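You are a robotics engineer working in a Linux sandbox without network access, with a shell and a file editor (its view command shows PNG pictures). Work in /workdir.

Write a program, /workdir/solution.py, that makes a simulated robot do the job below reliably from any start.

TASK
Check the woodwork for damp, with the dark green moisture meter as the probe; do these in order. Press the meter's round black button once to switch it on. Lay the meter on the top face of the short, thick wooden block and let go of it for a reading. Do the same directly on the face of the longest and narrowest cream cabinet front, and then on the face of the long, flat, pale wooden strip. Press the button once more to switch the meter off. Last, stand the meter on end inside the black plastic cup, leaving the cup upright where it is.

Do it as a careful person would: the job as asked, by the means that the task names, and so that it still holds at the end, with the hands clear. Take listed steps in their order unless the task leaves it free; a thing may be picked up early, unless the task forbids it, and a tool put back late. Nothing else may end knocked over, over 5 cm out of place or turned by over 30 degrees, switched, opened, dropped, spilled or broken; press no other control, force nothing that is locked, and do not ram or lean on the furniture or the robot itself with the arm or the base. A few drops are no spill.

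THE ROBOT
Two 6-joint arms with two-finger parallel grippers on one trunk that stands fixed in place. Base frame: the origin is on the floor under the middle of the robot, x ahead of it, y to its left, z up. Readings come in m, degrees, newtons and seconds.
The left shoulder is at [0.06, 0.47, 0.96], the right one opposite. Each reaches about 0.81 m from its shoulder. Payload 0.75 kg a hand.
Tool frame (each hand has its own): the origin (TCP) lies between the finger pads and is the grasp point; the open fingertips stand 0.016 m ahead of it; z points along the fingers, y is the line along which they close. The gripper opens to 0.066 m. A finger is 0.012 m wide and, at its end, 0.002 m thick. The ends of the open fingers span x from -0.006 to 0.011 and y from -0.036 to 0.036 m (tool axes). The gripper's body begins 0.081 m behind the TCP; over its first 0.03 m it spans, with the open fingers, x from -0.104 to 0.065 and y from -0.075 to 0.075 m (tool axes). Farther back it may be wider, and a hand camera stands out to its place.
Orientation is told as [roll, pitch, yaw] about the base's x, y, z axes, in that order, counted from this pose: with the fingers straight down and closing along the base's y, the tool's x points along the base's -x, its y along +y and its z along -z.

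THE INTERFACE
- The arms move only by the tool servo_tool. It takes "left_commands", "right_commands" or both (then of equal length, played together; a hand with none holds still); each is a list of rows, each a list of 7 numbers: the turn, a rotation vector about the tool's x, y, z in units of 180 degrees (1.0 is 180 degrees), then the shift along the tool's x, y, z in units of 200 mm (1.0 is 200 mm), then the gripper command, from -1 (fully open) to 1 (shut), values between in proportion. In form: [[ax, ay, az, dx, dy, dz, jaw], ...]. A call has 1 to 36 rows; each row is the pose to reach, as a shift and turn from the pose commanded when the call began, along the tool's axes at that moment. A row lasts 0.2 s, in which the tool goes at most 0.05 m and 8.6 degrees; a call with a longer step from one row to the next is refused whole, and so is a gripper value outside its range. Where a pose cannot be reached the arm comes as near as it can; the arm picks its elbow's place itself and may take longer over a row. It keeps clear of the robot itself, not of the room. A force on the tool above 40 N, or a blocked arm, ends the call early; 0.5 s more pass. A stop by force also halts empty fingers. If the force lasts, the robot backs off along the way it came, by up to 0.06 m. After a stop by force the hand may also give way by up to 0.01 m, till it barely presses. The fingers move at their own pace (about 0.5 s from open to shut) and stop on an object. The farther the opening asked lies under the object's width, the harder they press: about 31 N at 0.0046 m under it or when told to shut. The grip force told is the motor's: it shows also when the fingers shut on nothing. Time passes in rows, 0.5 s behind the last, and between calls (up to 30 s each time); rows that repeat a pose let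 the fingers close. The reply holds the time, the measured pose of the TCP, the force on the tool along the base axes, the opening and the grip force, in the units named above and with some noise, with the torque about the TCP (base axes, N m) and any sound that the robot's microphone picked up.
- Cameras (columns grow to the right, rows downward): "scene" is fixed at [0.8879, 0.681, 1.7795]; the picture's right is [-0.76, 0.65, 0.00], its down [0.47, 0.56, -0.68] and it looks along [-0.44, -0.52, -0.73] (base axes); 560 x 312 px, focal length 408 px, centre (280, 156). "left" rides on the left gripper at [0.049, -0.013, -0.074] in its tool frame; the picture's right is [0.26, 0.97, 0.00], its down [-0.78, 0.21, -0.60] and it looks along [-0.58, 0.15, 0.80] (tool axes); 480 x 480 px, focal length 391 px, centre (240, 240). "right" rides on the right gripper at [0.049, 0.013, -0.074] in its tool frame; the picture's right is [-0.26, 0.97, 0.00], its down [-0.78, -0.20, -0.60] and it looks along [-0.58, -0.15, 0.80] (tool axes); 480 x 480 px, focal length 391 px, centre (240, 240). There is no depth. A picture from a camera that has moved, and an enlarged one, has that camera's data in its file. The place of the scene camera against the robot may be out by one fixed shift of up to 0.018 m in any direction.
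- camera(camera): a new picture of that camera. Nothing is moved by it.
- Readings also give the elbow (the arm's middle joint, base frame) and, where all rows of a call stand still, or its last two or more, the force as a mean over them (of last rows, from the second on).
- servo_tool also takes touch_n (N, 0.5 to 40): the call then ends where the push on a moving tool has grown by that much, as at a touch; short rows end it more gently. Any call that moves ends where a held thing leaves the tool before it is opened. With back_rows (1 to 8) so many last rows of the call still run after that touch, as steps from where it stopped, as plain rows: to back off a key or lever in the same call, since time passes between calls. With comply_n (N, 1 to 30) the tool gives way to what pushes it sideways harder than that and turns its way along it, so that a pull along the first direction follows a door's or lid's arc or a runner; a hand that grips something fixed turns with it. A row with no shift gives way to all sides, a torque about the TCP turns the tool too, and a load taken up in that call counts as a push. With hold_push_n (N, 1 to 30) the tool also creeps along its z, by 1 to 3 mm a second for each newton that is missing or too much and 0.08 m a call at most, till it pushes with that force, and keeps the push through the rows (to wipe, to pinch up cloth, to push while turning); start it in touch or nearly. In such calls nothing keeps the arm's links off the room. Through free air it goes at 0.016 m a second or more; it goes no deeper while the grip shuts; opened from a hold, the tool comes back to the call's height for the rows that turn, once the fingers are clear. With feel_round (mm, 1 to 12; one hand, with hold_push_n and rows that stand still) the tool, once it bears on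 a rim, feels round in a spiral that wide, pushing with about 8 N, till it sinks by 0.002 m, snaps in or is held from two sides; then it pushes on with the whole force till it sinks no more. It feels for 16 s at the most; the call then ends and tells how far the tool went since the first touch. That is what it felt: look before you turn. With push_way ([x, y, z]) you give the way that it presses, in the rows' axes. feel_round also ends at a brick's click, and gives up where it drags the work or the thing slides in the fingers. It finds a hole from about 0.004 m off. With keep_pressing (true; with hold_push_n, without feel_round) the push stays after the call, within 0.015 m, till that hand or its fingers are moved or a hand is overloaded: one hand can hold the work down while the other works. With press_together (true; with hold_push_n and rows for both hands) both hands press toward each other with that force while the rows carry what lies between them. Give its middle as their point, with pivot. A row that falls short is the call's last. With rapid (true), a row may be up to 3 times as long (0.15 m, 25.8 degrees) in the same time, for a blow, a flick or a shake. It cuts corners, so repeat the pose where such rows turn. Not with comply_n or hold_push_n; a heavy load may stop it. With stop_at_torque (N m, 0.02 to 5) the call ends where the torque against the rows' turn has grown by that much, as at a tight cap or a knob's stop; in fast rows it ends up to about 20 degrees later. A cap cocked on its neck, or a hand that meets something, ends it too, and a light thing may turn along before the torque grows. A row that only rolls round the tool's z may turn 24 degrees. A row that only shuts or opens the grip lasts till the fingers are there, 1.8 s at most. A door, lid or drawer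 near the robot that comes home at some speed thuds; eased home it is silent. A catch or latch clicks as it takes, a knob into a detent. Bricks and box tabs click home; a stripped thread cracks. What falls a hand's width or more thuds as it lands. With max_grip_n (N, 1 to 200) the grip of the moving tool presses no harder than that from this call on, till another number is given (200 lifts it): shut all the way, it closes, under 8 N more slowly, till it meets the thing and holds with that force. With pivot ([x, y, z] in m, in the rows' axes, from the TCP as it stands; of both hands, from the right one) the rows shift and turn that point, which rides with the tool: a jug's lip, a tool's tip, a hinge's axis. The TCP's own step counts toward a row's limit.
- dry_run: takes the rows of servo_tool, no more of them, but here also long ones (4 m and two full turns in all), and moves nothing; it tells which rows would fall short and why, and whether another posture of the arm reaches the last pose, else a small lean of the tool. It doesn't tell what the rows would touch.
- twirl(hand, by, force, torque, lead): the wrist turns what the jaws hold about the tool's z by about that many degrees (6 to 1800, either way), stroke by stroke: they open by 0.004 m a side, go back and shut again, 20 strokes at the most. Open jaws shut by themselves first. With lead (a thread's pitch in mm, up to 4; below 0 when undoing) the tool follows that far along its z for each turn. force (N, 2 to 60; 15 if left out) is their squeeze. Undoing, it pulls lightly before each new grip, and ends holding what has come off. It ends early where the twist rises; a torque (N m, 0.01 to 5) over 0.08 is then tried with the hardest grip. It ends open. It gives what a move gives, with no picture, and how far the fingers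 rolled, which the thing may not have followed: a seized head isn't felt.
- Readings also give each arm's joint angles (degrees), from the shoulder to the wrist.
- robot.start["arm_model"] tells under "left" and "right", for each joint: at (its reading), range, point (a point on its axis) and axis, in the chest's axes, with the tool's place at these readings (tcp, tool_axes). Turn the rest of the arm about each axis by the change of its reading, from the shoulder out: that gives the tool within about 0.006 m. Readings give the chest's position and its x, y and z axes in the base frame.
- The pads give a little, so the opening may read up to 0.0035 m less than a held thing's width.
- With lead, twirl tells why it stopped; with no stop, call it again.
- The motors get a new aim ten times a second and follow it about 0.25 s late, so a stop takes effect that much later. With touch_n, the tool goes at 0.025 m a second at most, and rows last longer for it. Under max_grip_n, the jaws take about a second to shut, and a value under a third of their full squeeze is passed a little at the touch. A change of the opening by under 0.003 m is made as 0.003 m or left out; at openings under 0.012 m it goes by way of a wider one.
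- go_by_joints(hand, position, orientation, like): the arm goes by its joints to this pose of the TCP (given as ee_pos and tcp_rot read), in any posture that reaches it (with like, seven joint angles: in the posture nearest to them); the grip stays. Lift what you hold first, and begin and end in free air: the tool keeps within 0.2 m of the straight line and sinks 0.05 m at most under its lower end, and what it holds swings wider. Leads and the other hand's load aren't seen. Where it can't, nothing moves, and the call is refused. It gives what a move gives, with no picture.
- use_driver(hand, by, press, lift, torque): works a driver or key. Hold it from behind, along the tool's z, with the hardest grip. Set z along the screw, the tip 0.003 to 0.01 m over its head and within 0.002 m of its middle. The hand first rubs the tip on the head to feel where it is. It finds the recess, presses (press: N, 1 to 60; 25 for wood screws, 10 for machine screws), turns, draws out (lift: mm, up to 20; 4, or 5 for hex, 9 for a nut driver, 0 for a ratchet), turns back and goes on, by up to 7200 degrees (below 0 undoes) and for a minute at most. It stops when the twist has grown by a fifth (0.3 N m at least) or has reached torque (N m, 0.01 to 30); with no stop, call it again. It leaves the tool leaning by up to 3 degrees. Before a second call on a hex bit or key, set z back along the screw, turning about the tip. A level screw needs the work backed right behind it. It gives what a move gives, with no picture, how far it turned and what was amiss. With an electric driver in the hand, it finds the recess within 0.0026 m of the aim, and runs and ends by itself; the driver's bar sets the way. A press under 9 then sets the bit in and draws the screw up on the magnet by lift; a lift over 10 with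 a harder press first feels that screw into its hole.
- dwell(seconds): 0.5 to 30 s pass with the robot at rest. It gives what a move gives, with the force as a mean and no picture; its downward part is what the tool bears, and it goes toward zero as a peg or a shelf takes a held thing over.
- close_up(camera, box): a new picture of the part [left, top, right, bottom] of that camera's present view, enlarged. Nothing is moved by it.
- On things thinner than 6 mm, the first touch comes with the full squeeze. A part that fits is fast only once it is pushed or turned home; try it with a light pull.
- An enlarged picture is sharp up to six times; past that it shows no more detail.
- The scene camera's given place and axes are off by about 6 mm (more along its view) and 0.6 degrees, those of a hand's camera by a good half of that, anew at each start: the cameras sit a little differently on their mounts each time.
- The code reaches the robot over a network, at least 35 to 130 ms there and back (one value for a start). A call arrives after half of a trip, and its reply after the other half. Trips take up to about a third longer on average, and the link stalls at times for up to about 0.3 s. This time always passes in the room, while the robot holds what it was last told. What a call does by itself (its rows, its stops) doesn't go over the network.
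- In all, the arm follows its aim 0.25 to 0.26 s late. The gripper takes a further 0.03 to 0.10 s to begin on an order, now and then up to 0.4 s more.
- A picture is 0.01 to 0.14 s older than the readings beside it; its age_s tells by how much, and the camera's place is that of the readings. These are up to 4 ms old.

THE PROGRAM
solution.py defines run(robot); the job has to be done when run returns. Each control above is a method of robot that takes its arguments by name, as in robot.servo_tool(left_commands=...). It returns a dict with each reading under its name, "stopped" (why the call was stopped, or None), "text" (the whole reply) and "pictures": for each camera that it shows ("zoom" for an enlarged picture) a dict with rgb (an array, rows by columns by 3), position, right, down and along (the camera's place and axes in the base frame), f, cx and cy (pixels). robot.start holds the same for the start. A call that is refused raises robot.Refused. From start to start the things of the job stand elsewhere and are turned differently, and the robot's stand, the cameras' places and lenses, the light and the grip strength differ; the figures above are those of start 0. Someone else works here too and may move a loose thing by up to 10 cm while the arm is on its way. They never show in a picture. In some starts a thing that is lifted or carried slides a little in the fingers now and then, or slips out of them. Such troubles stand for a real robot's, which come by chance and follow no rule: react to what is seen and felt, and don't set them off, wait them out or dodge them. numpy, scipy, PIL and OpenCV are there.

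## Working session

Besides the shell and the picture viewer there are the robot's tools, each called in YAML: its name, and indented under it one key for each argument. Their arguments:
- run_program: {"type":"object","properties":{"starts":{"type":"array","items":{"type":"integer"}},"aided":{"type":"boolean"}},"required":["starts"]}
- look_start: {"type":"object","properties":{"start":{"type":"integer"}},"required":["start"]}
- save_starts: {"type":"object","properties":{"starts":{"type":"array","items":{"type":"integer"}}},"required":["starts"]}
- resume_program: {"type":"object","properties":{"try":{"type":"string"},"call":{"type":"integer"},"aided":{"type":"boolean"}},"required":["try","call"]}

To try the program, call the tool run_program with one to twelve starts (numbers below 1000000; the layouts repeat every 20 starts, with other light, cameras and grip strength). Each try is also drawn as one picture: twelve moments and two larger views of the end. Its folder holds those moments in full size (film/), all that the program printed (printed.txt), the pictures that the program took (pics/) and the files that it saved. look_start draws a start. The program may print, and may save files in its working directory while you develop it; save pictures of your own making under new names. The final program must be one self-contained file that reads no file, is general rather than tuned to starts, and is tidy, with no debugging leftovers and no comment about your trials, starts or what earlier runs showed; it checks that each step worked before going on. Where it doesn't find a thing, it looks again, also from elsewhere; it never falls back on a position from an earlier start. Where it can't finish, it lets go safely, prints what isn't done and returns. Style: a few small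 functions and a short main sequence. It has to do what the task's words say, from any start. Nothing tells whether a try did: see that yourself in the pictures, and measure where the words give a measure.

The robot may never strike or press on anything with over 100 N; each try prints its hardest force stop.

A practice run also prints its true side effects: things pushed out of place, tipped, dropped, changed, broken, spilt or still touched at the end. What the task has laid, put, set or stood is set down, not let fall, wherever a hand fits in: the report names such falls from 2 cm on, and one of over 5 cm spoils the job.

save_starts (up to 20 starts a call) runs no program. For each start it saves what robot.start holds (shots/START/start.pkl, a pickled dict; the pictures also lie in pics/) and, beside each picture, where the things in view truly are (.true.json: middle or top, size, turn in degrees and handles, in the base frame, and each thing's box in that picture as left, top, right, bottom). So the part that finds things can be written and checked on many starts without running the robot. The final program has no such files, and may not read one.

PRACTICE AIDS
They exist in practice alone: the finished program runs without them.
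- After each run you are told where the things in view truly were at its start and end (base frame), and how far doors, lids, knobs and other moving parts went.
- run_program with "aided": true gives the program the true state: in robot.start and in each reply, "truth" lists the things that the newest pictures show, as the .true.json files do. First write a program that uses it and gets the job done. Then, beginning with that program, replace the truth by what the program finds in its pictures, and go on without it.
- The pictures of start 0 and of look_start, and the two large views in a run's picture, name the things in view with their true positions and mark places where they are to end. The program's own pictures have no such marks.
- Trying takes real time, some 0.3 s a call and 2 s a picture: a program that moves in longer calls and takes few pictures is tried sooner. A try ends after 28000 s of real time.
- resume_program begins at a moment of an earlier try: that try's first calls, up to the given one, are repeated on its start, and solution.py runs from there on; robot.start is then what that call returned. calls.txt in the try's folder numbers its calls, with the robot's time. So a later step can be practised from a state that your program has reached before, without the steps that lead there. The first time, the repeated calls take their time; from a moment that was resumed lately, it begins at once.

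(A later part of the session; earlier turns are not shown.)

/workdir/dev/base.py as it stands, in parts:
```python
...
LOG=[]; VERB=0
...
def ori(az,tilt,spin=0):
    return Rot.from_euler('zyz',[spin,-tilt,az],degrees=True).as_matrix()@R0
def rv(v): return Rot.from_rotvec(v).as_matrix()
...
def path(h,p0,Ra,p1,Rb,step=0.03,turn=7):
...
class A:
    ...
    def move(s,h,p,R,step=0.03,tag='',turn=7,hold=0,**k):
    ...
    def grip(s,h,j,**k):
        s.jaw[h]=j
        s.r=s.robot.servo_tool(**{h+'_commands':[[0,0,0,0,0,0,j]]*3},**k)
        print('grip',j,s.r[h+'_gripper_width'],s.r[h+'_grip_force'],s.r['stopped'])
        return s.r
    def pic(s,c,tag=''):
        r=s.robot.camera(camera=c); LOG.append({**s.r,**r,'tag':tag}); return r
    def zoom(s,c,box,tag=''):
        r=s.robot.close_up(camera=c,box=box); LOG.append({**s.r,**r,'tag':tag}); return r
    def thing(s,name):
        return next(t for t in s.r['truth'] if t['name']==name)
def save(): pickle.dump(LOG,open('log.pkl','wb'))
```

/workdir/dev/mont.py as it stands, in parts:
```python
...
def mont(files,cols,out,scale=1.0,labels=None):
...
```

View /workdir/dev/o.png

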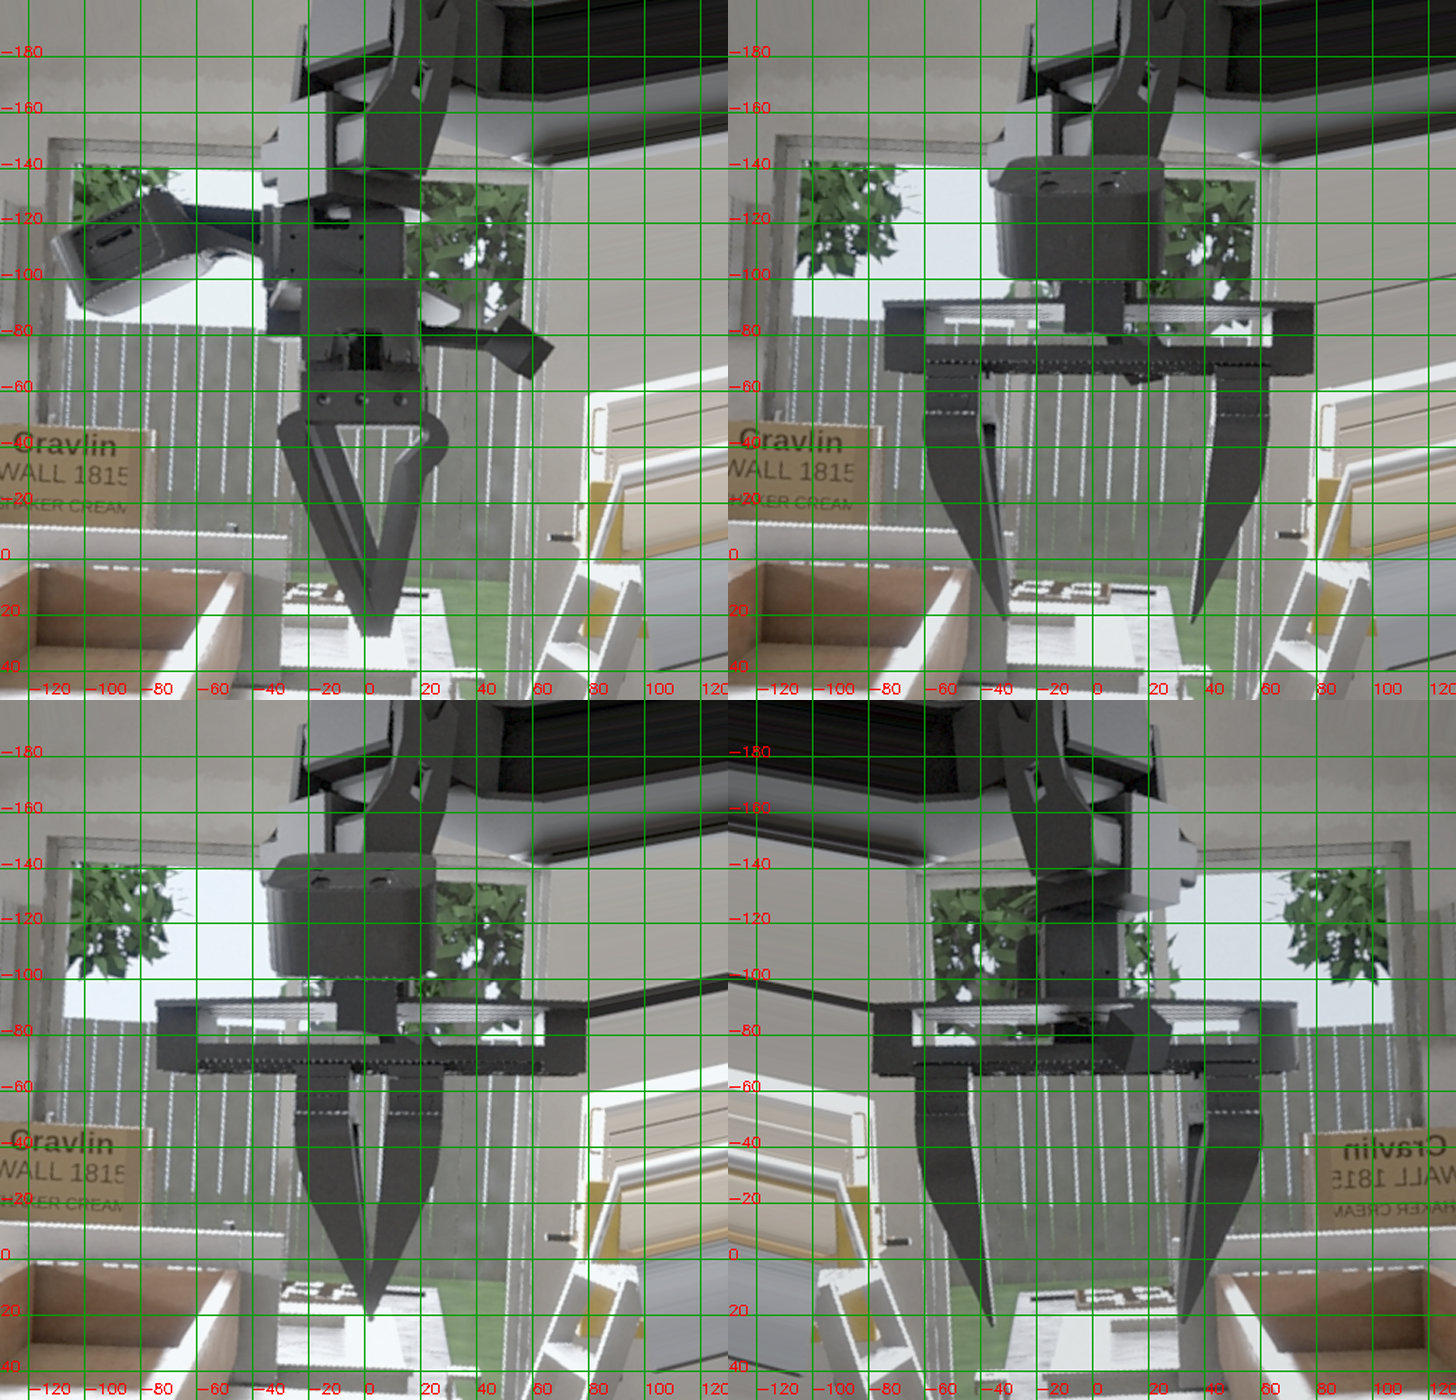

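```bash
cd /workdir; cat >> dev/base.py <<'E'
def jaxes(am,r,h):
    m=am[h]; R=np.eye(3); t=np.zeros(3); out=[]
    for j in (0,1,3,4,5,6):
        p=R@m['point'][j]+t; a=R@m['axis'][j]; out.append((p+[0,0,.96],a))
        D=rv(a*np.radians(r[h+'_joint angles'][j]-m['at'][j])); R=D@R; t=D@(t-p)+p
    return out
class B(A):
    off={'right':np.array([-13,3,-6,34,20,10])/1000,'left':np.zeros(6)}
    def pose(s,h):
        p,R=pose(s.r,h); J=jaxes(s.robot.start['arm_model'],s.r,h)
        w=sum(d*a for d,(q,a) in zip(s.off[h],J)); v=sum(d*np.cross(a,p-q) for d,(q,a) in zip(s.off[h],J))
        return p+v,rv(w)@R
    def go(s,h,p,R,n=1,step=0.03,tag='',turn=7,hold=0,**k):
        p=np.array(p,float)
        for it in range(n):
            p0,Rm=s.pose(h)
            P=path(h,p0,Rm,p,R,step,turn); P+=[P[-1]]*hold
            for i in range(0,len(P),30):
                rows=[[*(Rot.from_matrix(Rm.T@b).as_rotvec()/np.pi),*(Rm.T@(a-p0)/0.2),s.jaw[h]] for a,b in P[i:i+30]]
                s.r=s.robot.servo_tool(**{h+'_commands':rows},**k)
                p0,Rm=P[i:i+30][-1]
                if s.r['stopped']: break
            p1,R1=s.pose(h)
            m=s.thing('moisture meter'); b=s.thing('moisture meter button')
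            ex={k:v for k,v in s.r.items() if not k.startswith(('left_','right_','chest')) and k not in('text','t','truth','pictures') and 'allow' not in k and v}
            if it==n-1: print(tag,s.r['t'],'err',np.round((p1-p)*1000,1),np.round(np.degrees(Rot.from_matrix(R1@R.T).as_rotvec()),1),'F',s.r[h+'_force'],'w',s.r[h+'_gripper_width'],'|',m['centre'],m['yaw'],m['tilt'],b['now'],ex)
    def look(s,c='right'):
        r=s.pic(c); s.r={**s.r,'truth':r['truth']}
E
cat > dev/exp5.py <<'E'
Z=np.array([0,0,1.])
def run(robot):
    a=B(robot); h='right'
    LOG.append(dict(robot.start))
    a.move('left',(0.3,0.45,1.15),ori(0,0))
    m=a.thing('moisture meter'); b=np.array(a.thing('moisture meter button')['handles'][0])
    R=ori(20,0); tip=np.array([.003,0,.016])
    a.go(h,b+.04*Z-R@tip,R,2,tag='hover'); a.look(); a.grip(h,1)
    a.go(h,b+.008*Z-R@tip,R,2,tag='near'); a.look()
    a.go(h,b-.012*Z-R@tip,R,step=.002,touch_n=10,tag='press'); a.look(); print(a.r['text'][-300:])
    a.go(h,b+.05*Z-R@tip,R,tag='up'); a.grip(h,-1); a.look()
    m=a.thing('moisture meter'); az=m['yaw']+90; c=np.array(m['centre']); u=np.array([np.cos(np.radians(az)),np.sin(np.radians(az)),0])
    R=ori(az,30); g=c-.038*u-.002*Z-R@tip
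    a.go(h,g+.06*Z,R,2,tag='hover'); a.look()
    a.go(h,g+.025*Z,R,2,tag='hover2'); a.look()
    a.go(h,g,R,2,step=.008,tag='down'); a.look()
    a.grip(h,1); a.look()
    p,Rg=a.pose(h); m=a.thing('moisture meter'); rel=Rg.T@(m['centre']-p)
    a.go(h,g+.02*Z,R,step=.01,tag='lift'); a.look()
    a.go(h,g+.1*Z,R,tag='lift'); a.look(); a.look('scene')
    B_=np.array(a.thing('glued corner block')['centre'])+(.019+.013)*Z
    R=ori(8,30); g=B_-R@rel
    a.go(h,g+.06*Z,R,2,tag='over'); a.look()
    a.go(h,g+.012*Z,R,2,tag='over2'); a.look()
    a.go(h,g-.01*Z,R,step=.002,touch_n=5,tag='touch'); a.look(); a.zoom('scene',[100,110,210,175])
    a.grip(h,-1); a.look()
    a.go(h,g+.05*Z,R,tag='up'); a.look()
    save()
E
cat dev/base.py dev/exp5.py > solution.py
```

```text
(no output)
```

run_program:
  starts: [0]
  aided: true

```text
start 0: the program ran to its end; ended at 38 s after 42 calls; force stops 0; side effects: none; picture: runs/006_start0/film.png
truly, at the start (base frame, m): moisture meter button middle [0.445, -0.248, 0.889], slid to -0.0 (shut 0.0, open 0.004); moisture meter middle [0.457, -0.256, 0.871], turned -123.0 degrees; glued corner block middle [0.682, -0.27, 0.877], turned -12.0 degrees; narrow cabinet front middle [0.405, 0.228, 0.848], turned 88.0 degrees; maple stile middle [0.418, 0.08, 0.859], turned 89.0 degrees; black plastic cup middle [0.555, -0.129, 0.887], turned 90.0 degrees; right hinge arm middle [0.316, -0.289, 0.89], turned to -0.0 degrees (shut 0.0, open 80.0); short cabinet front middle [0.471, 0.142, 0.829], turned 89.0 degrees
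truly, at the end (base frame, m): moisture meter button middle [0.435, -0.247, 0.889], slid to -0.0 (shut 0.0, open 0.004); moisture meter middle [0.447, -0.255, 0.871], turned -125.0 degrees; glued corner block middle [0.682, -0.27, 0.877], turned -11.0 degrees; narrow cabinet front middle [0.405, 0.228, 0.848], turned 88.0 degrees; maple stile middle [0.418, 0.08, 0.859], turned 89.0 degrees; black plastic cup middle [0.555, -0.129, 0.887], turned 90.0 degrees; hinged cabinet front middle [0.553, -0.485, 0.85], turned 91.0 degrees; kitchen plan middle [0.724, -0.002, 0.83], its own corners [[0.872, -0.241, 0.82], [1.005, 0.005, 0.82], [0.576, 0.237, 0.847], [0.449, -0.009, 0.859]], 100% lying open; right hinge arm middle [0.316, -0.289, 0.89], turned to -0.0 degrees (shut 0.0, open 80.0); cabinet drawer box middle [0.618, -0.641, 0.907], turned 94.0 degrees
truly, parts that move: moisture meter button slides from 0 (shut) to 4 (open) mm: -0 at the start, -0 to 4 on the way, -0 at the end; right hinge arm turns from 0 (shut) to 80 (open) degrees: -0 at the start, -0 to -0 on the way, -0 at the end; left hinge arm turns from 0 (shut) to 80 (open) degrees: -0 at the start, -0 to -0 on the way, -0 at the end
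256, 0.871] -123.0 0 0.004 {'stopped': "stopped in row 9 (right hand): the force on the tool changed by as much as was asked; the commanded pose now lies on the row's line, as far along as the tool got", 'heard': 'click', 'stopped in row 9 (right hand)': "the force on the tool changed by as much as was asked; the commanded pose now lies on the row's line, as far along as the tool got"}
f: [160.0, -180.0]
chest position: [-0.0001, -0.0001, 0.9599]
chest axes: [[1.0, 0.0, 0.0], [0.0, 1.0, 0.0], [0.0, 0.0, 1.0]]
heard: click
stopped in row 9 (right hand): the force on the tool changed by as much as was asked; the commanded pose now lies on the row's line, as far along as the tool got
up 13.6 err [ -3.5  -0.8 -12.2] [-1.   2.1  0.1] F [0.0, 0.4, -7.8] w 0.0 | [0.455, -0.256, 0.871] -123.0 0 -0.0 {}
grip -1 0.0656 0.0 None
hover 18.6 err [-0.7 -1.1 -1.5] [-0.2 -0.2 -0.4] F [5.3, 3.8, -5.7] w 0.0656 | [0.455, -0.256, 0.871] -123.0 0 -0.0 {}
hover2 20.8 err [-0.9 -0.5 -2.6] [-0.3  0.1  0. ] F [-8.5, -7.0, 1.4] w 0.0656 | [0.455, -0.256, 0.871] -123.0 0 -0.0 {}
down 23.1 err [ 0.8 -1.9 -1.6] [-0.2 -0.1 -0.4] F [3.1, 4.1, 5.1] w 0.0656 | [0.455, -0.256, 0.871] -123.0 0 -0.0 {}
grip 1 0.0546 31.0 None
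lift 26.1 err [ -4.1  -3.3 -19.5] [-1.6  1.8  0. ] F [1.0, -1.0, -11.4] w 0.0546 | [0.449, -0.26, 0.873] -121.0 2 -0.0 {}
lift 28.2 err [-3.2  2.4  1.7] [0.7 0.5 0.7] F [-2.7, -1.7, -1.8] w 0.0 | [0.447, -0.255, 0.871] -125.0 0 -0.0 {'stopped': 'stopped in row 4 (right hand): the held thing left the tool; the commanded pose is now the measured one', 'stopped in row 4 (right hand)': 'the held thing left the tool; the commanded pose is now the measured one'}
over 31.6 err [2.8 1.9 3.5] [ 0.4 -0.   0.3] F [3.6, 1.3, 5.6] w 0.0 | [0.447, -0.255, 0.871] -125.0 0 -0.0 {}
over2 33.6 err [ 0.2 -1.3 -3.6] [ 0.1 -0.1 -0.1] F [5.2, 4.2, 5.3] w 0.0 | [0.447, -0.255, 0.871] -125.0 0 -0.0 {}
touch 35.2 err [-0.5 -1.7 16.4] [-0.1  0.6 -0.1] F [-14.3, -5.7, -4.2] w 0.0 | [0.447, -0.255, 0.871] -125.0 0 -0.0 {'stopped': "stopped in row 4 (right hand): the force on the tool changed by as much as was asked; the commanded pose now lies on the row's line, as far along as the tool got", 'stopped in row 4 (right hand)': "the force on the tool changed by as much as was asked; the commanded pose now lies on the row's line, as far along as the tool got"}
grip -1 0.066 0.1 None
up 38.2 err [ -1.2  -0.6 -22.8] [-0.5  1.7  0.2] F [0.7, -0.5, -7.8] w 0.066 | [0.447, -0.255, 0.871] -125.0 0 -0.0 {}
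```

```bash
cd /workdir; head -4 runs/006_start0/printed.txt | cut -c1-250; python3 -c "
import sys; sys.path.insert(0,'dev')
from util import *; from mont import mont
L=pickle.load(open('runs/006_start0/log.pkl','rb'))
print([t for t in L[-1]['truth'] if 'drawer' in t['name']])
ims=[cv2.cvtColor(list(r['pictures'].values())[0]['rgb'],cv2.COLOR_RGB2BGR) for r in L[1:]]
mont(ims[:10]+ims[11:13],4,'dev/o.png',labels=range(20),scale=.8)
"
```

```text
hover 6.4 err [ 2.4 -1.7 -4.8] [-0.1  0.2 -0.3] F [8.2, 4.8, 3.8] w 0.066 | [0.457, -0.256, 0.871] -123.0 0 -0.0 {}
grip 1 0.0 24.8 None
near 9.8 err [ 0.7 -0.3  0.4] [ 0.1 -0.3 -0.1] F [1.9, 0.6, 6.0] w 0.0 | [0.457, -0.256, 0.871] -123.0 0 -0.0 {}
press 12.4 err [-0.9  0.3  8.1] [ 0.1 -0.   0. ] F [-2.7, -1.7, -1.9] w 0.0 | [0.457, -0.256, 0.871] -123.0 0 0.004 {'stopped': "stopped in row 9 (right hand): the force on the tool changed by as much as was asked; the commanded pose now lies on the 
[{'name': 'cabinet drawer box', 'centre': [0.618, -0.641, 0.907], 'size': [0.599, 0.3, 0.15], 'yaw': 94.0, 'tilt': 0, 'foot_top_z': [0.832, 0.982]}]
```

View /workdir/dev/o.png

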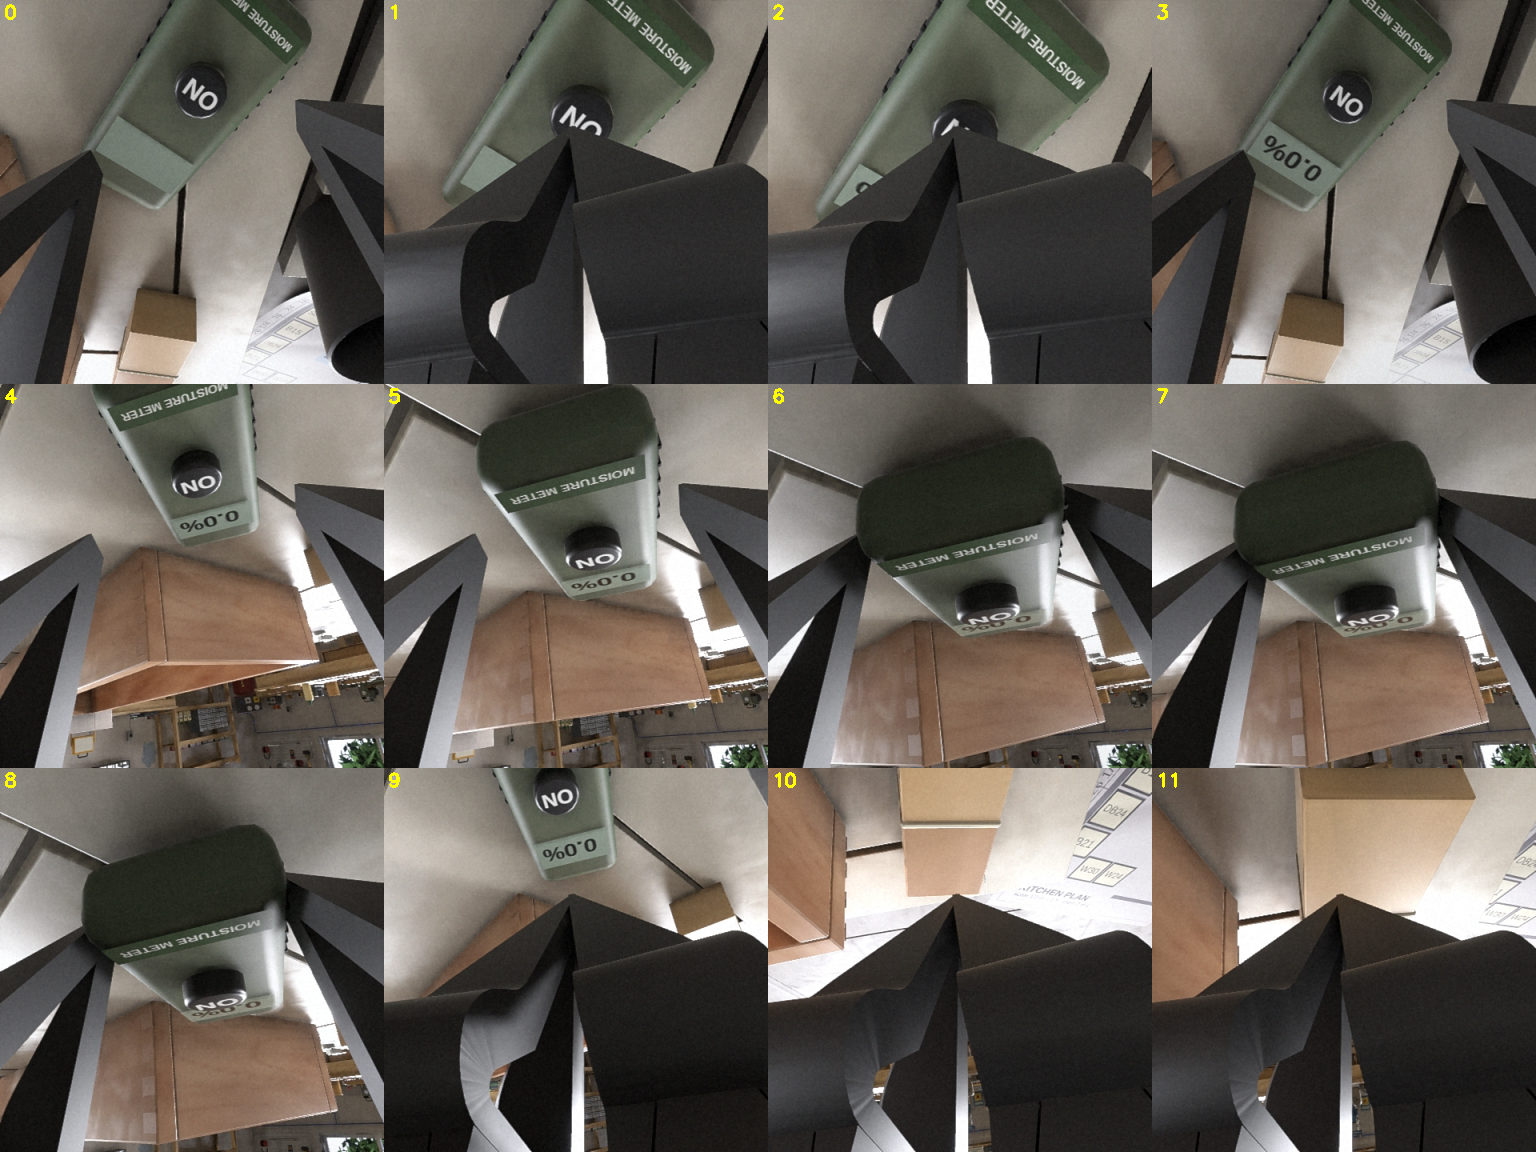

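```bash
cd /workdir; cat > dev/exp6.py <<'E'
Z=np.array([0,0,1.])
def run(robot):
    a=B(robot); h='right'
    LOG.append(dict(robot.start))
    a.move('left',(0.3,0.45,1.15),ori(0,0))
    tip=np.array([.003,0,.014]); c0=None
    for tilt,off,dz in ((0,0,0),(0,.015,0),(30,0,0),(30,.015,0),(30,.028,0),(0,.03,-.003)):
        print('==',tilt,off,dz)
        m=a.thing('moisture meter'); az=m['yaw']+90; c=np.array(m['centre']); u=np.array([np.cos(np.radians(az)),np.sin(np.radians(az)),0])
        R=ori(az,tilt); g=c-off*u+dz*Z-R@tip
        a.go(h,g+.06*Z,R,2,tag='QQ'); a.go(h,g+.025*Z,R,2,tag='QQ')
        a.go(h,g,R,2,step=.008,tag='QQ')
        a.grip(h,1); a.look()
        p,Rg=a.pose(h); m=a.thing('moisture meter'); print('rel',np.round(Rg.T@(m['centre']-p)*1000))
        for dz in (.03,.05):
            a.go(h,g+dz*Z,R,step=.006,tag='lift'); a.look()
        a.r=robot.dwell(seconds=2); a.look()
        p,Rg=a.pose(h); m=a.thing('moisture meter'); print('rel',np.round(Rg.T@(m['centre']-p)*1000),m['tilt'])
        a.go(h,g+.004*Z,R,2,step=.006,tag='down')
        a.grip(h,-1)
        a.go(h,g+.07*Z,R,tag='QQ'); a.look()
    save()
E
sed -i "s/if it==n-1: print/if it==n-1 and tag!='QQ': print/; s/ex={k:v for k,v in s.r.items() if not k.startswith(('left_','right_','chest'))/ex={k:str(v)[:70] for k,v in s.r.items() if not k.startswith(('left_','right_','chest','stopped in'))/" dev/base.py
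cat dev/base.py dev/exp6.py > solution.py
```

```text
(no output)
```

run_program:
  starts: [0]
  aided: true

```text
start 0: the program ran to its end; ended at 132 s after 115 calls; force stops 0; side effects: none; picture: runs/007_start0/film.png
truly, at the start (base frame, m): moisture meter button middle [0.445, -0.248, 0.889], slid to -0.0 (shut 0.0, open 0.004); moisture meter middle [0.457, -0.256, 0.871], turned -123.0 degrees; glued corner block middle [0.682, -0.27, 0.877], turned -12.0 degrees; narrow cabinet front middle [0.405, 0.228, 0.848], turned 88.0 degrees; maple stile middle [0.418, 0.08, 0.859], turned 89.0 degrees; black plastic cup middle [0.555, -0.129, 0.887], turned 90.0 degrees; right hinge arm middle [0.316, -0.289, 0.89], turned to -0.0 degrees (shut 0.0, open 80.0); short cabinet front middle [0.471, 0.142, 0.829], turned 89.0 degrees
truly, at the end (base frame, m): moisture meter button middle [0.409, -0.287, 0.889], slid to -0.0 (shut 0.0, open 0.004); moisture meter middle [0.421, -0.296, 0.871], turned -125.0 degrees; glued corner block middle [0.682, -0.27, 0.877], turned -12.0 degrees; narrow cabinet front middle [0.405, 0.228, 0.848], turned 88.0 degrees; maple stile middle [0.418, 0.08, 0.859], turned 89.0 degrees; black plastic cup middle [0.555, -0.129, 0.887], turned 90.0 degrees; right hinge arm middle [0.316, -0.289, 0.89], turned to -0.0 degrees (shut 0.0, open 80.0); hinged cabinet front middle [0.553, -0.485, 0.85], turned 91.0 degrees; left hinge arm middle [0.32, -0.67, 0.89], turned to -0.0 degrees (shut 0.0, open 80.0); short cabinet front middle [0.471, 0.142, 0.829], turned 89.0 degrees; kitchen plan middle [0.724, -0.002, 0.83], its own corners [[0.872, -0.241, 0.82], [1.005, 0.005, 0.82], [0.576, 0.237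, 0.847], [0.449, -0.009, 0.859]], 100% lying open
truly, parts that move: moisture meter button slides from 0 (shut) to 4 (open) mm: -0 at the start, -0 to 4.1 on the way, -0 at the end; right hinge arm turns from 0 (shut) to 80 (open) degrees: -0 at the start, -0 to -0 on the way, -0 at the end; left hinge arm turns from 0 (shut) to 80 (open) degrees: -0 at the start, -0 to -0 on the way, -0 at the end
 -1.8 -0. ] [-0.2 -0.3 -0.1] F [1.7, 1.8, 3.8] w 0.0543 | [0.459, -0.258, 0.877] -123.0 0 -0.0 {}
grip -1 0.066 0.1 None
== 0 0.015 0
grip 1 0.0543 30.9 None
rel [-11.  -1.  12.]
lift 34.8 err [ -5.   -2.4 -21.3] [-1.4  2.3  0.4] F [0.2, -1.5, -9.6] w 0.0543 | [0.453, -0.26, 0.882] -122.0 3 -0.0 {}
lift 37.0 err [-1.9  2.4  1.2] [0.1 0.1 0.4] F [1.3, 0.4, -9.8] w 0.0543 | [0.456, -0.255, 0.924] -122.0 0 -0.0 {}
rel [-11.   0.  11.] 0
down 43.7 err [ 1.7 -1.1 -0.2] [-0.   0.  -0.3] F [1.3, 1.9, 3.4] w 0.0543 | [0.46, -0.259, 0.877] -123.0 0 -0.0 {}
grip -1 0.066 0.1 None
== 30 0 0
grip 1 0.0543 31.4 None
rel [ 3. -1. 12.]
lift 56.5 err [ -5.2  -3.8 -20.7] [-1.4  2.  -0. ] F [0.1, 0.3, -11.3] w 0.0543 | [0.454, -0.264, 0.881] -123.0 2 -0.0 {}
lift 58.7 err [-1.4  1.  -0.5] [-0.   0.6 -0. ] F [0.9, -0.3, -10.6] w 0.0543 | [0.458, -0.259, 0.921] -123.0 1 -0.0 {}
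rel [ 3. -1. 13.] 0
down 65.2 err [ 1.3 -1.6  0.4] [-0.  -0.3  0.1] F [0.3, 2.9, 3.7] w 0.0543 | [0.461, -0.261, 0.877] -123.0 0 -0.0 {}
grip -1 0.066 0.2 None
== 30 0.015 0
grip 1 0.0543 30.7 None
rel [-9. -1. 20.]
lift 77.2 err [ -5.1  -2.  -20.5] [-1.4  2.2  0.1] F [1.5, -1.4, -11.1] w 0.0543 | [0.453, -0.265, 0.881] -122.0 3 -0.0 {}
lift 79.9 err [-0.9  1.8  1.9] [0.4 0.2 0.3] F [-1.4, -1.8, -1.2] w 0.0 | [0.452, -0.258, 0.871] -128.0 0 -0.0 {'stopped': 'stopped in row 7 (right hand): the held thing left the tool; the comma'}
rel [22. -2. 63.] 0
down 86.7 err [ 5.7  2.1 18.3] [ 1.  -2.5  0.2] F [-2.7, 3.3, 34.3] w 0.0 | [0.457, -0.257, 0.871] -128.0 0 0.0041 {}
grip -1 0.0647 0.1 None
== 30 0.028 0
grip 1 0.0546 31.2 None
rel [-21.  -1.  25.]
lift 99.0 err [ -4.4  -2.8 -14.9] [-1.3  1.5  0.2] F [0.9, -0.6, -10.6] w 0.0546 | [0.415, -0.294, 0.888] -125.0 2 -0.0 {}
lift 100.9 err [-1.8  0.8 -0.4] [-0.1  0.4  0.3] F [1.4, 0.6, -11.8] w 0.0546 | [0.418, -0.289, 0.923] -125.0 0 -0.0 {}
rel [-21.  -0.  25.] 1
down 107.5 err [ 0.  -2.4 -0.5] [-0.3 -0.3 -0.1] F [1.0, 3.0, 4.8] w 0.0546 | [0.42, -0.293, 0.877] -126.0 1 -0.0 {}
grip -1 0.0656 0.1 None
== 0 0.03 -0.003
grip 1 0.0543 31.0 None
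rel [-27.  -1.   9.]
lift 120.5 err [ -5.4  -2.9 -15.7] [-1.2  2.3  0.1] F [1.1, 0.3, -10.2] w 0.0543 | [0.415, -0.297, 0.886] -124.0 3 -0.0 {}
lift 122.7 err [-3.1  1.3 -1.2] [0.1 0.1 0.3] F [3.3, 1.1, -8.7] w 0.0543 | [0.417, -0.292, 0.921] -124.0 0 -0.0 {}
rel [-27.   0.  10.] 0
down 129.2 err [ 0.9 -1.4 -0.5] [ 0.  -0.1 -0. ] F [2.3, 1.5, 5.1] w 0.0543 | [0.421, -0.295, 0.876] -125.0 0 -0.0 {}
grip -1 0.066 0.2 None
```

```bash
cd /workdir; cat runs/007_start0/printed.txt | cut -c1-220
```

```text
== 0 0 0
grip 1 0.0543 31.3 None
rel [ 2. -0. 12.]
lift 13.9 err [ -5.1  -0.5 -20.3] [-1.2  2.6 -0.2] F [-0.9, -1.1, -10.3] w 0.0543 | [0.452, -0.258, 0.883] -123.0 3 -0.0 {}
lift 16.1 err [-2.3  0.9 -1.4] [0.  0.5 0.3] F [0.1, 0.3, -9.9] w 0.0543 | [0.455, -0.255, 0.921] -122.0 0 -0.0 {}
rel [ 2. -0. 12.] 0
down 22.8 err [ 1.4 -1.8 -0. ] [-0.2 -0.3 -0.1] F [1.7, 1.8, 3.8] w 0.0543 | [0.459, -0.258, 0.877] -123.0 0 -0.0 {}
grip -1 0.066 0.1 None
== 0 0.015 0
grip 1 0.0543 30.9 None
rel [-11.  -1.  12.]
lift 34.8 err [ -5.   -2.4 -21.3] [-1.4  2.3  0.4] F [0.2, -1.5, -9.6] w 0.0543 | [0.453, -0.26, 0.882] -122.0 3 -0.0 {}
lift 37.0 err [-1.9  2.4  1.2] [0.1 0.1 0.4] F [1.3, 0.4, -9.8] w 0.0543 | [0.456, -0.255, 0.924] -122.0 0 -0.0 {}
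rel [-11.   0.  11.] 0
down 43.7 err [ 1.7 -1.1 -0.2] [-0.   0.  -0.3] F [1.3, 1.9, 3.4] w 0.0543 | [0.46, -0.259, 0.877] -123.0 0 -0.0 {}
grip -1 0.066 0.1 None
== 30 0 0
grip 1 0.0543 31.4 None
rel [ 3. -1. 12.]
lift 56.5 err [ -5.2  -3.8 -20.7] [-1.4  2.  -0. ] F [0.1, 0.3, -11.3] w 0.0543 | [0.454, -0.264, 0.881] -123.0 2 -0.0 {}
lift 58.7 err [-1.4  1.  -0.5] [-0.   0.6 -0. ] F [0.9, -0.3, -10.6] w 0.0543 | [0.458, -0.259, 0.921] -123.0 1 -0.0 {}
rel [ 3. -1. 13.] 0
down 65.2 err [ 1.3 -1.6  0.4] [-0.  -0.3  0.1] F [0.3, 2.9, 3.7] w 0.0543 | [0.461, -0.261, 0.877] -123.0 0 -0.0 {}
grip -1 0.066 0.2 None
== 30 0.015 0
grip 1 0.0543 30.7 None
rel [-9. -1. 20.]
lift 77.2 err [ -5.1  -2.  -20.5] [-1.4  2.2  0.1] F [1.5, -1.4, -11.1] w 0.0543 | [0.453, -0.265, 0.881] -122.0 3 -0.0 {}
lift 79.9 err [-0.9  1.8  1.9] [0.4 0.2 0.3] F [-1.4, -1.8, -1.2] w 0.0 | [0.452, -0.258, 0.871] -128.0 0 -0.0 {'stopped': 'stopped in row 7 (right hand): the held thing left the tool; the comma'}
rel [22. -2. 63.] 0
down 86.7 err [ 5.7  2.1 18.3] [ 1.  -2.5  0.2] F [-2.7, 3.3, 34.3] w 0.0 | [0.457, -0.257, 0.871] -128.0 0 0.0041 {}
grip -1 0.0647 0.1 None
== 30 0.028 0
grip 1 0.0546 31.2 None
rel [-21.  -1.  25.]
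lift 99.0 err [ -4.4  -2.8 -14.9] [-1.3  1.5  0.2] F [0.9, -0.6, -10.6] w 0.0546 | [0.415, -0.294, 0.888] -125.0 2 -0.0 {}
lift 100.9 err [-1.8  0.8 -0.4] [-0.1  0.4  0.3] F [1.4, 0.6, -11.8] w 0.0546 | [0.418, -0.289, 0.923] -125.0 0 -0.0 {}
rel [-21.  -0.  25.] 1
down 107.5 err [ 0.  -2.4 -0.5] [-0.3 -0.3 -0.1] F [1.0, 3.0, 4.8] w 0.0546 | [0.42, -0.293, 0.877] -126.0 1 -0.0 {}
grip -1 0.0656 0.1 None
== 0 0.03 -0.003
grip 1 0.0543 31.0 None
rel [-27.  -1.   9.]
lift 120.5 err [ -5.4  -2.9 -15.7] [-1.2  2.3  0.1] F [1.1, 0.3, -10.2] w 0.0543 | [0.415, -0.297, 0.886] -124.0 3 -0.0 {}
lift 122.7 err [-3.1  1.3 -1.2] [0.1 0.1 0.3] F [3.3, 1.1, -8.7] w 0.0543 | [0.417, -0.292, 0.921] -124.0 0 -0.0 {}
rel [-27.   0.  10.] 0
down 129.2 err [ 0.9 -1.4 -0.5] [ 0.  -0.1 -0. ] F [2.3, 1.5, 5.1] w 0.0543 | [0.421, -0.295, 0.876] -125.0 0 -0.0 {}
grip -1 0.066 0.2 None
```

```bash
cd /workdir; ls; ls dev runs; cat dev/base.py
```

```text
dev
pics
runs
shots
solution.py
start0
dev:
G.json
ba.py
base.py
em.py
exp1.py
exp2.py
exp3.py
exp4.py
exp5.py
exp6.py
fits.pkl
fits2.pkl
grip.py
gt.py
m0.png
m1.png
mont.py
o.png
o2.png
o_003_start0.png
o_003_start20.png
o_003_start9.png
r0.png
r1.png
tab.py
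tri.py
util.py

runs:
002_start0
003_start0
003_start20
003_start6
003_start9
004_start16
005_start0
006_start0
007_start0
import numpy as np, pickle, time
from scipy.spatial.transform import Rotation as Rot
R0=np.diag([-1.,1,-1])
LOG=[]; VERB=0
SH={'left':np.array([.06,.47,.96]),'right':np.array([.06,-.47,.96])}
def pose(r,h): return np.array(r[h+'_ee_pos']), Rot.from_euler('xyz',r[h+'_tcp_rot'],degrees=True).as_matrix()@R0
def ori(az,tilt,spin=0):
    return Rot.from_euler('zyz',[spin,-tilt,az],degrees=True).as_matrix()@R0
def rv(v): return Rot.from_rotvec(v).as_matrix()
def wrist(h,p,R):
    w=p-0.2*R[:,2]-SH[h]; d=np.linalg.norm(w)
    a=np.arctan2(w[1],w[0]); el=np.arcsin(w[2]/d)
    pitch=el-np.arccos(np.clip((d*d+.09-.3059**2)/(2*d*.3),-1,1))
    F=Rot.from_euler('yz',[-pitch,a]).as_matrix()
    M=F.T@R@np.array([[0,0,-1.],[0,1,0],[1,0,0]])
    q=np.degrees([np.arctan2(M[1,0],-M[2,0]),np.arccos(np.clip(M[0,0],-1,1)),np.arctan2(M[0,1],M[0,2])])
    return d,q
def path(h,p0,Ra,p1,Rb,step=0.03,turn=7):
    ax=np.cross(Ra[:,2],Rb[:,2]); s=np.linalg.norm(ax)
    sw=ax/max(s,1e-9)*np.arctan2(s,Ra[:,2]@Rb[:,2])
    tw=Rot.from_matrix((rv(sw)@Ra).T@Rb).as_rotvec()[2]
    best=None
    for t in (tw,tw-2*np.pi*np.sign(tw)):
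        n=int(max(1,np.ceil(np.linalg.norm(p1-p0)/step),np.ceil(np.degrees(np.hypot(np.linalg.norm(sw),t))/turn)))
        P=[(p0+(p1-p0)*u,rv(sw*u)@Ra@rv([0,0,t*u])) for u in np.arange(n+1)/n]
        q=np.array([wrist(h,*x)[1] for x in P])
        if np.abs(np.diff(q[:,2])).max()<180: return P[1:]
    raise RuntimeError('no path')
class A:
    def __init__(s,robot): s.robot=robot; s.r=robot.start; s.jaw={'left':-1,'right':-1}
    def pose(s,h): return pose(s.r,h)
    def move(s,h,p,R,step=0.03,tag='',turn=7,hold=0,**k):
        p=np.array(p,float)
        p0,Rm=pose(s.r,h)
        P=path(h,p0,Rm,p,R,step,turn); P+=[P[-1]]*hold
        for i in range(0,len(P),20):
            rows=[[*(Rot.from_matrix(Rm.T@b).as_rotvec()/np.pi),*(Rm.T@(a-p0)/0.2),s.jaw[h]] for a,b in P[i:i+20]]
            s.r=s.robot.servo_tool(**{h+'_commands':rows},**k)
            p0,Rm=P[i:i+20][-1]
            if s.r['stopped']: break
        p1,R1=pose(s.r,h)
        if VERB: print(tag,"t",s.r['t'],'err',np.round((p1-p)*1000,1),np.round(np.degrees(Rot.from_matrix(R1@R.T).as_rotvec()),1),'F',s.r[h+'_force'],s.r[h+'_joint angles'],np.round(wrist(h,p1,R1)[1]),s.r['stopped'])
        return s.r
    def grip(s,h,j,**k):
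        s.jaw[h]=j
        s.r=s.robot.servo_tool(**{h+'_commands':[[0,0,0,0,0,0,j]]*3},**k)
        print('grip',j,s.r[h+'_gripper_width'],s.r[h+'_grip_force'],s.r['stopped'])
        return s.r
    def pic(s,c,tag=''):
        r=s.robot.camera(camera=c); LOG.append({**s.r,**r,'tag':tag}); return r
    def zoom(s,c,box,tag=''):
        r=s.robot.close_up(camera=c,box=box); LOG.append({**s.r,**r,'tag':tag}); return r
    def thing(s,name):
        return next(t for t in s.r['truth'] if t['name']==name)
def save(): pickle.dump(LOG,open('log.pkl','wb'))
def jaxes(am,r,h):
    m=am[h]; R=np.eye(3); t=np.zeros(3); out=[]
    for j in (0,1,3,4,5,6):
        p=R@m['point'][j]+t; a=R@m['axis'][j]; out.append((p+[0,0,.96],a))
        D=rv(a*np.radians(r[h+'_joint angles'][j]-m['at'][j])); R=D@R; t=D@(t-p)+p
    return out
class B(A):
    off={'right':np.array([-13,3,-6,34,20,10])/1000,'left':np.zeros(6)}
    def pose(s,h):
        p,R=pose(s.r,h); J=jaxes(s.robot.start['arm_model'],s.r,h)
        w=sum(d*a for d,(q,a) in zip(s.off[h],J)); v=sum(d*np.cross(a,p-q) for d,(q,a) in zip(s.off[h],J))
        return p+v,rv(w)@R
    def go(s,h,p,R,n=1,step=0.03,tag='',turn=7,hold=0,**k):
        p=np.array(p,float)
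        for it in range(n):
            p0,Rm=s.pose(h)
            P=path(h,p0,Rm,p,R,step,turn); P+=[P[-1]]*hold
            for i in range(0,len(P),30):
                rows=[[*(Rot.from_matrix(Rm.T@b).as_rotvec()/np.pi),*(Rm.T@(a-p0)/0.2),s.jaw[h]] for a,b in P[i:i+30]]
                s.r=s.robot.servo_tool(**{h+'_commands':rows},**k)
                p0,Rm=P[i:i+30][-1]
                if s.r['stopped']: break
            p1,R1=s.pose(h)
            m=s.thing('moisture meter'); b=s.thing('moisture meter button')
            ex={k:str(v)[:70] for k,v in s.r.items() if not k.startswith(('left_','right_','chest','stopped in')) and k not in('text','t','truth','pictures') and 'allow' not in k and v}
            if it==n-1 and tag!='QQ': print(tag,s.r['t'],'err',np.round((p1-p)*1000,1),np.round(np.degrees(Rot.from_matrix(R1@R.T).as_rotvec()),1),'F',s.r[h+'_force'],'w',s.r[h+'_gripper_width'],'|',m['centre'],m['yaw'],m['tilt'],b['now'],ex)
    def look(s,c='right'):
        r=s.pic(c); s.r={**s.r,'truth':r['truth']}
```

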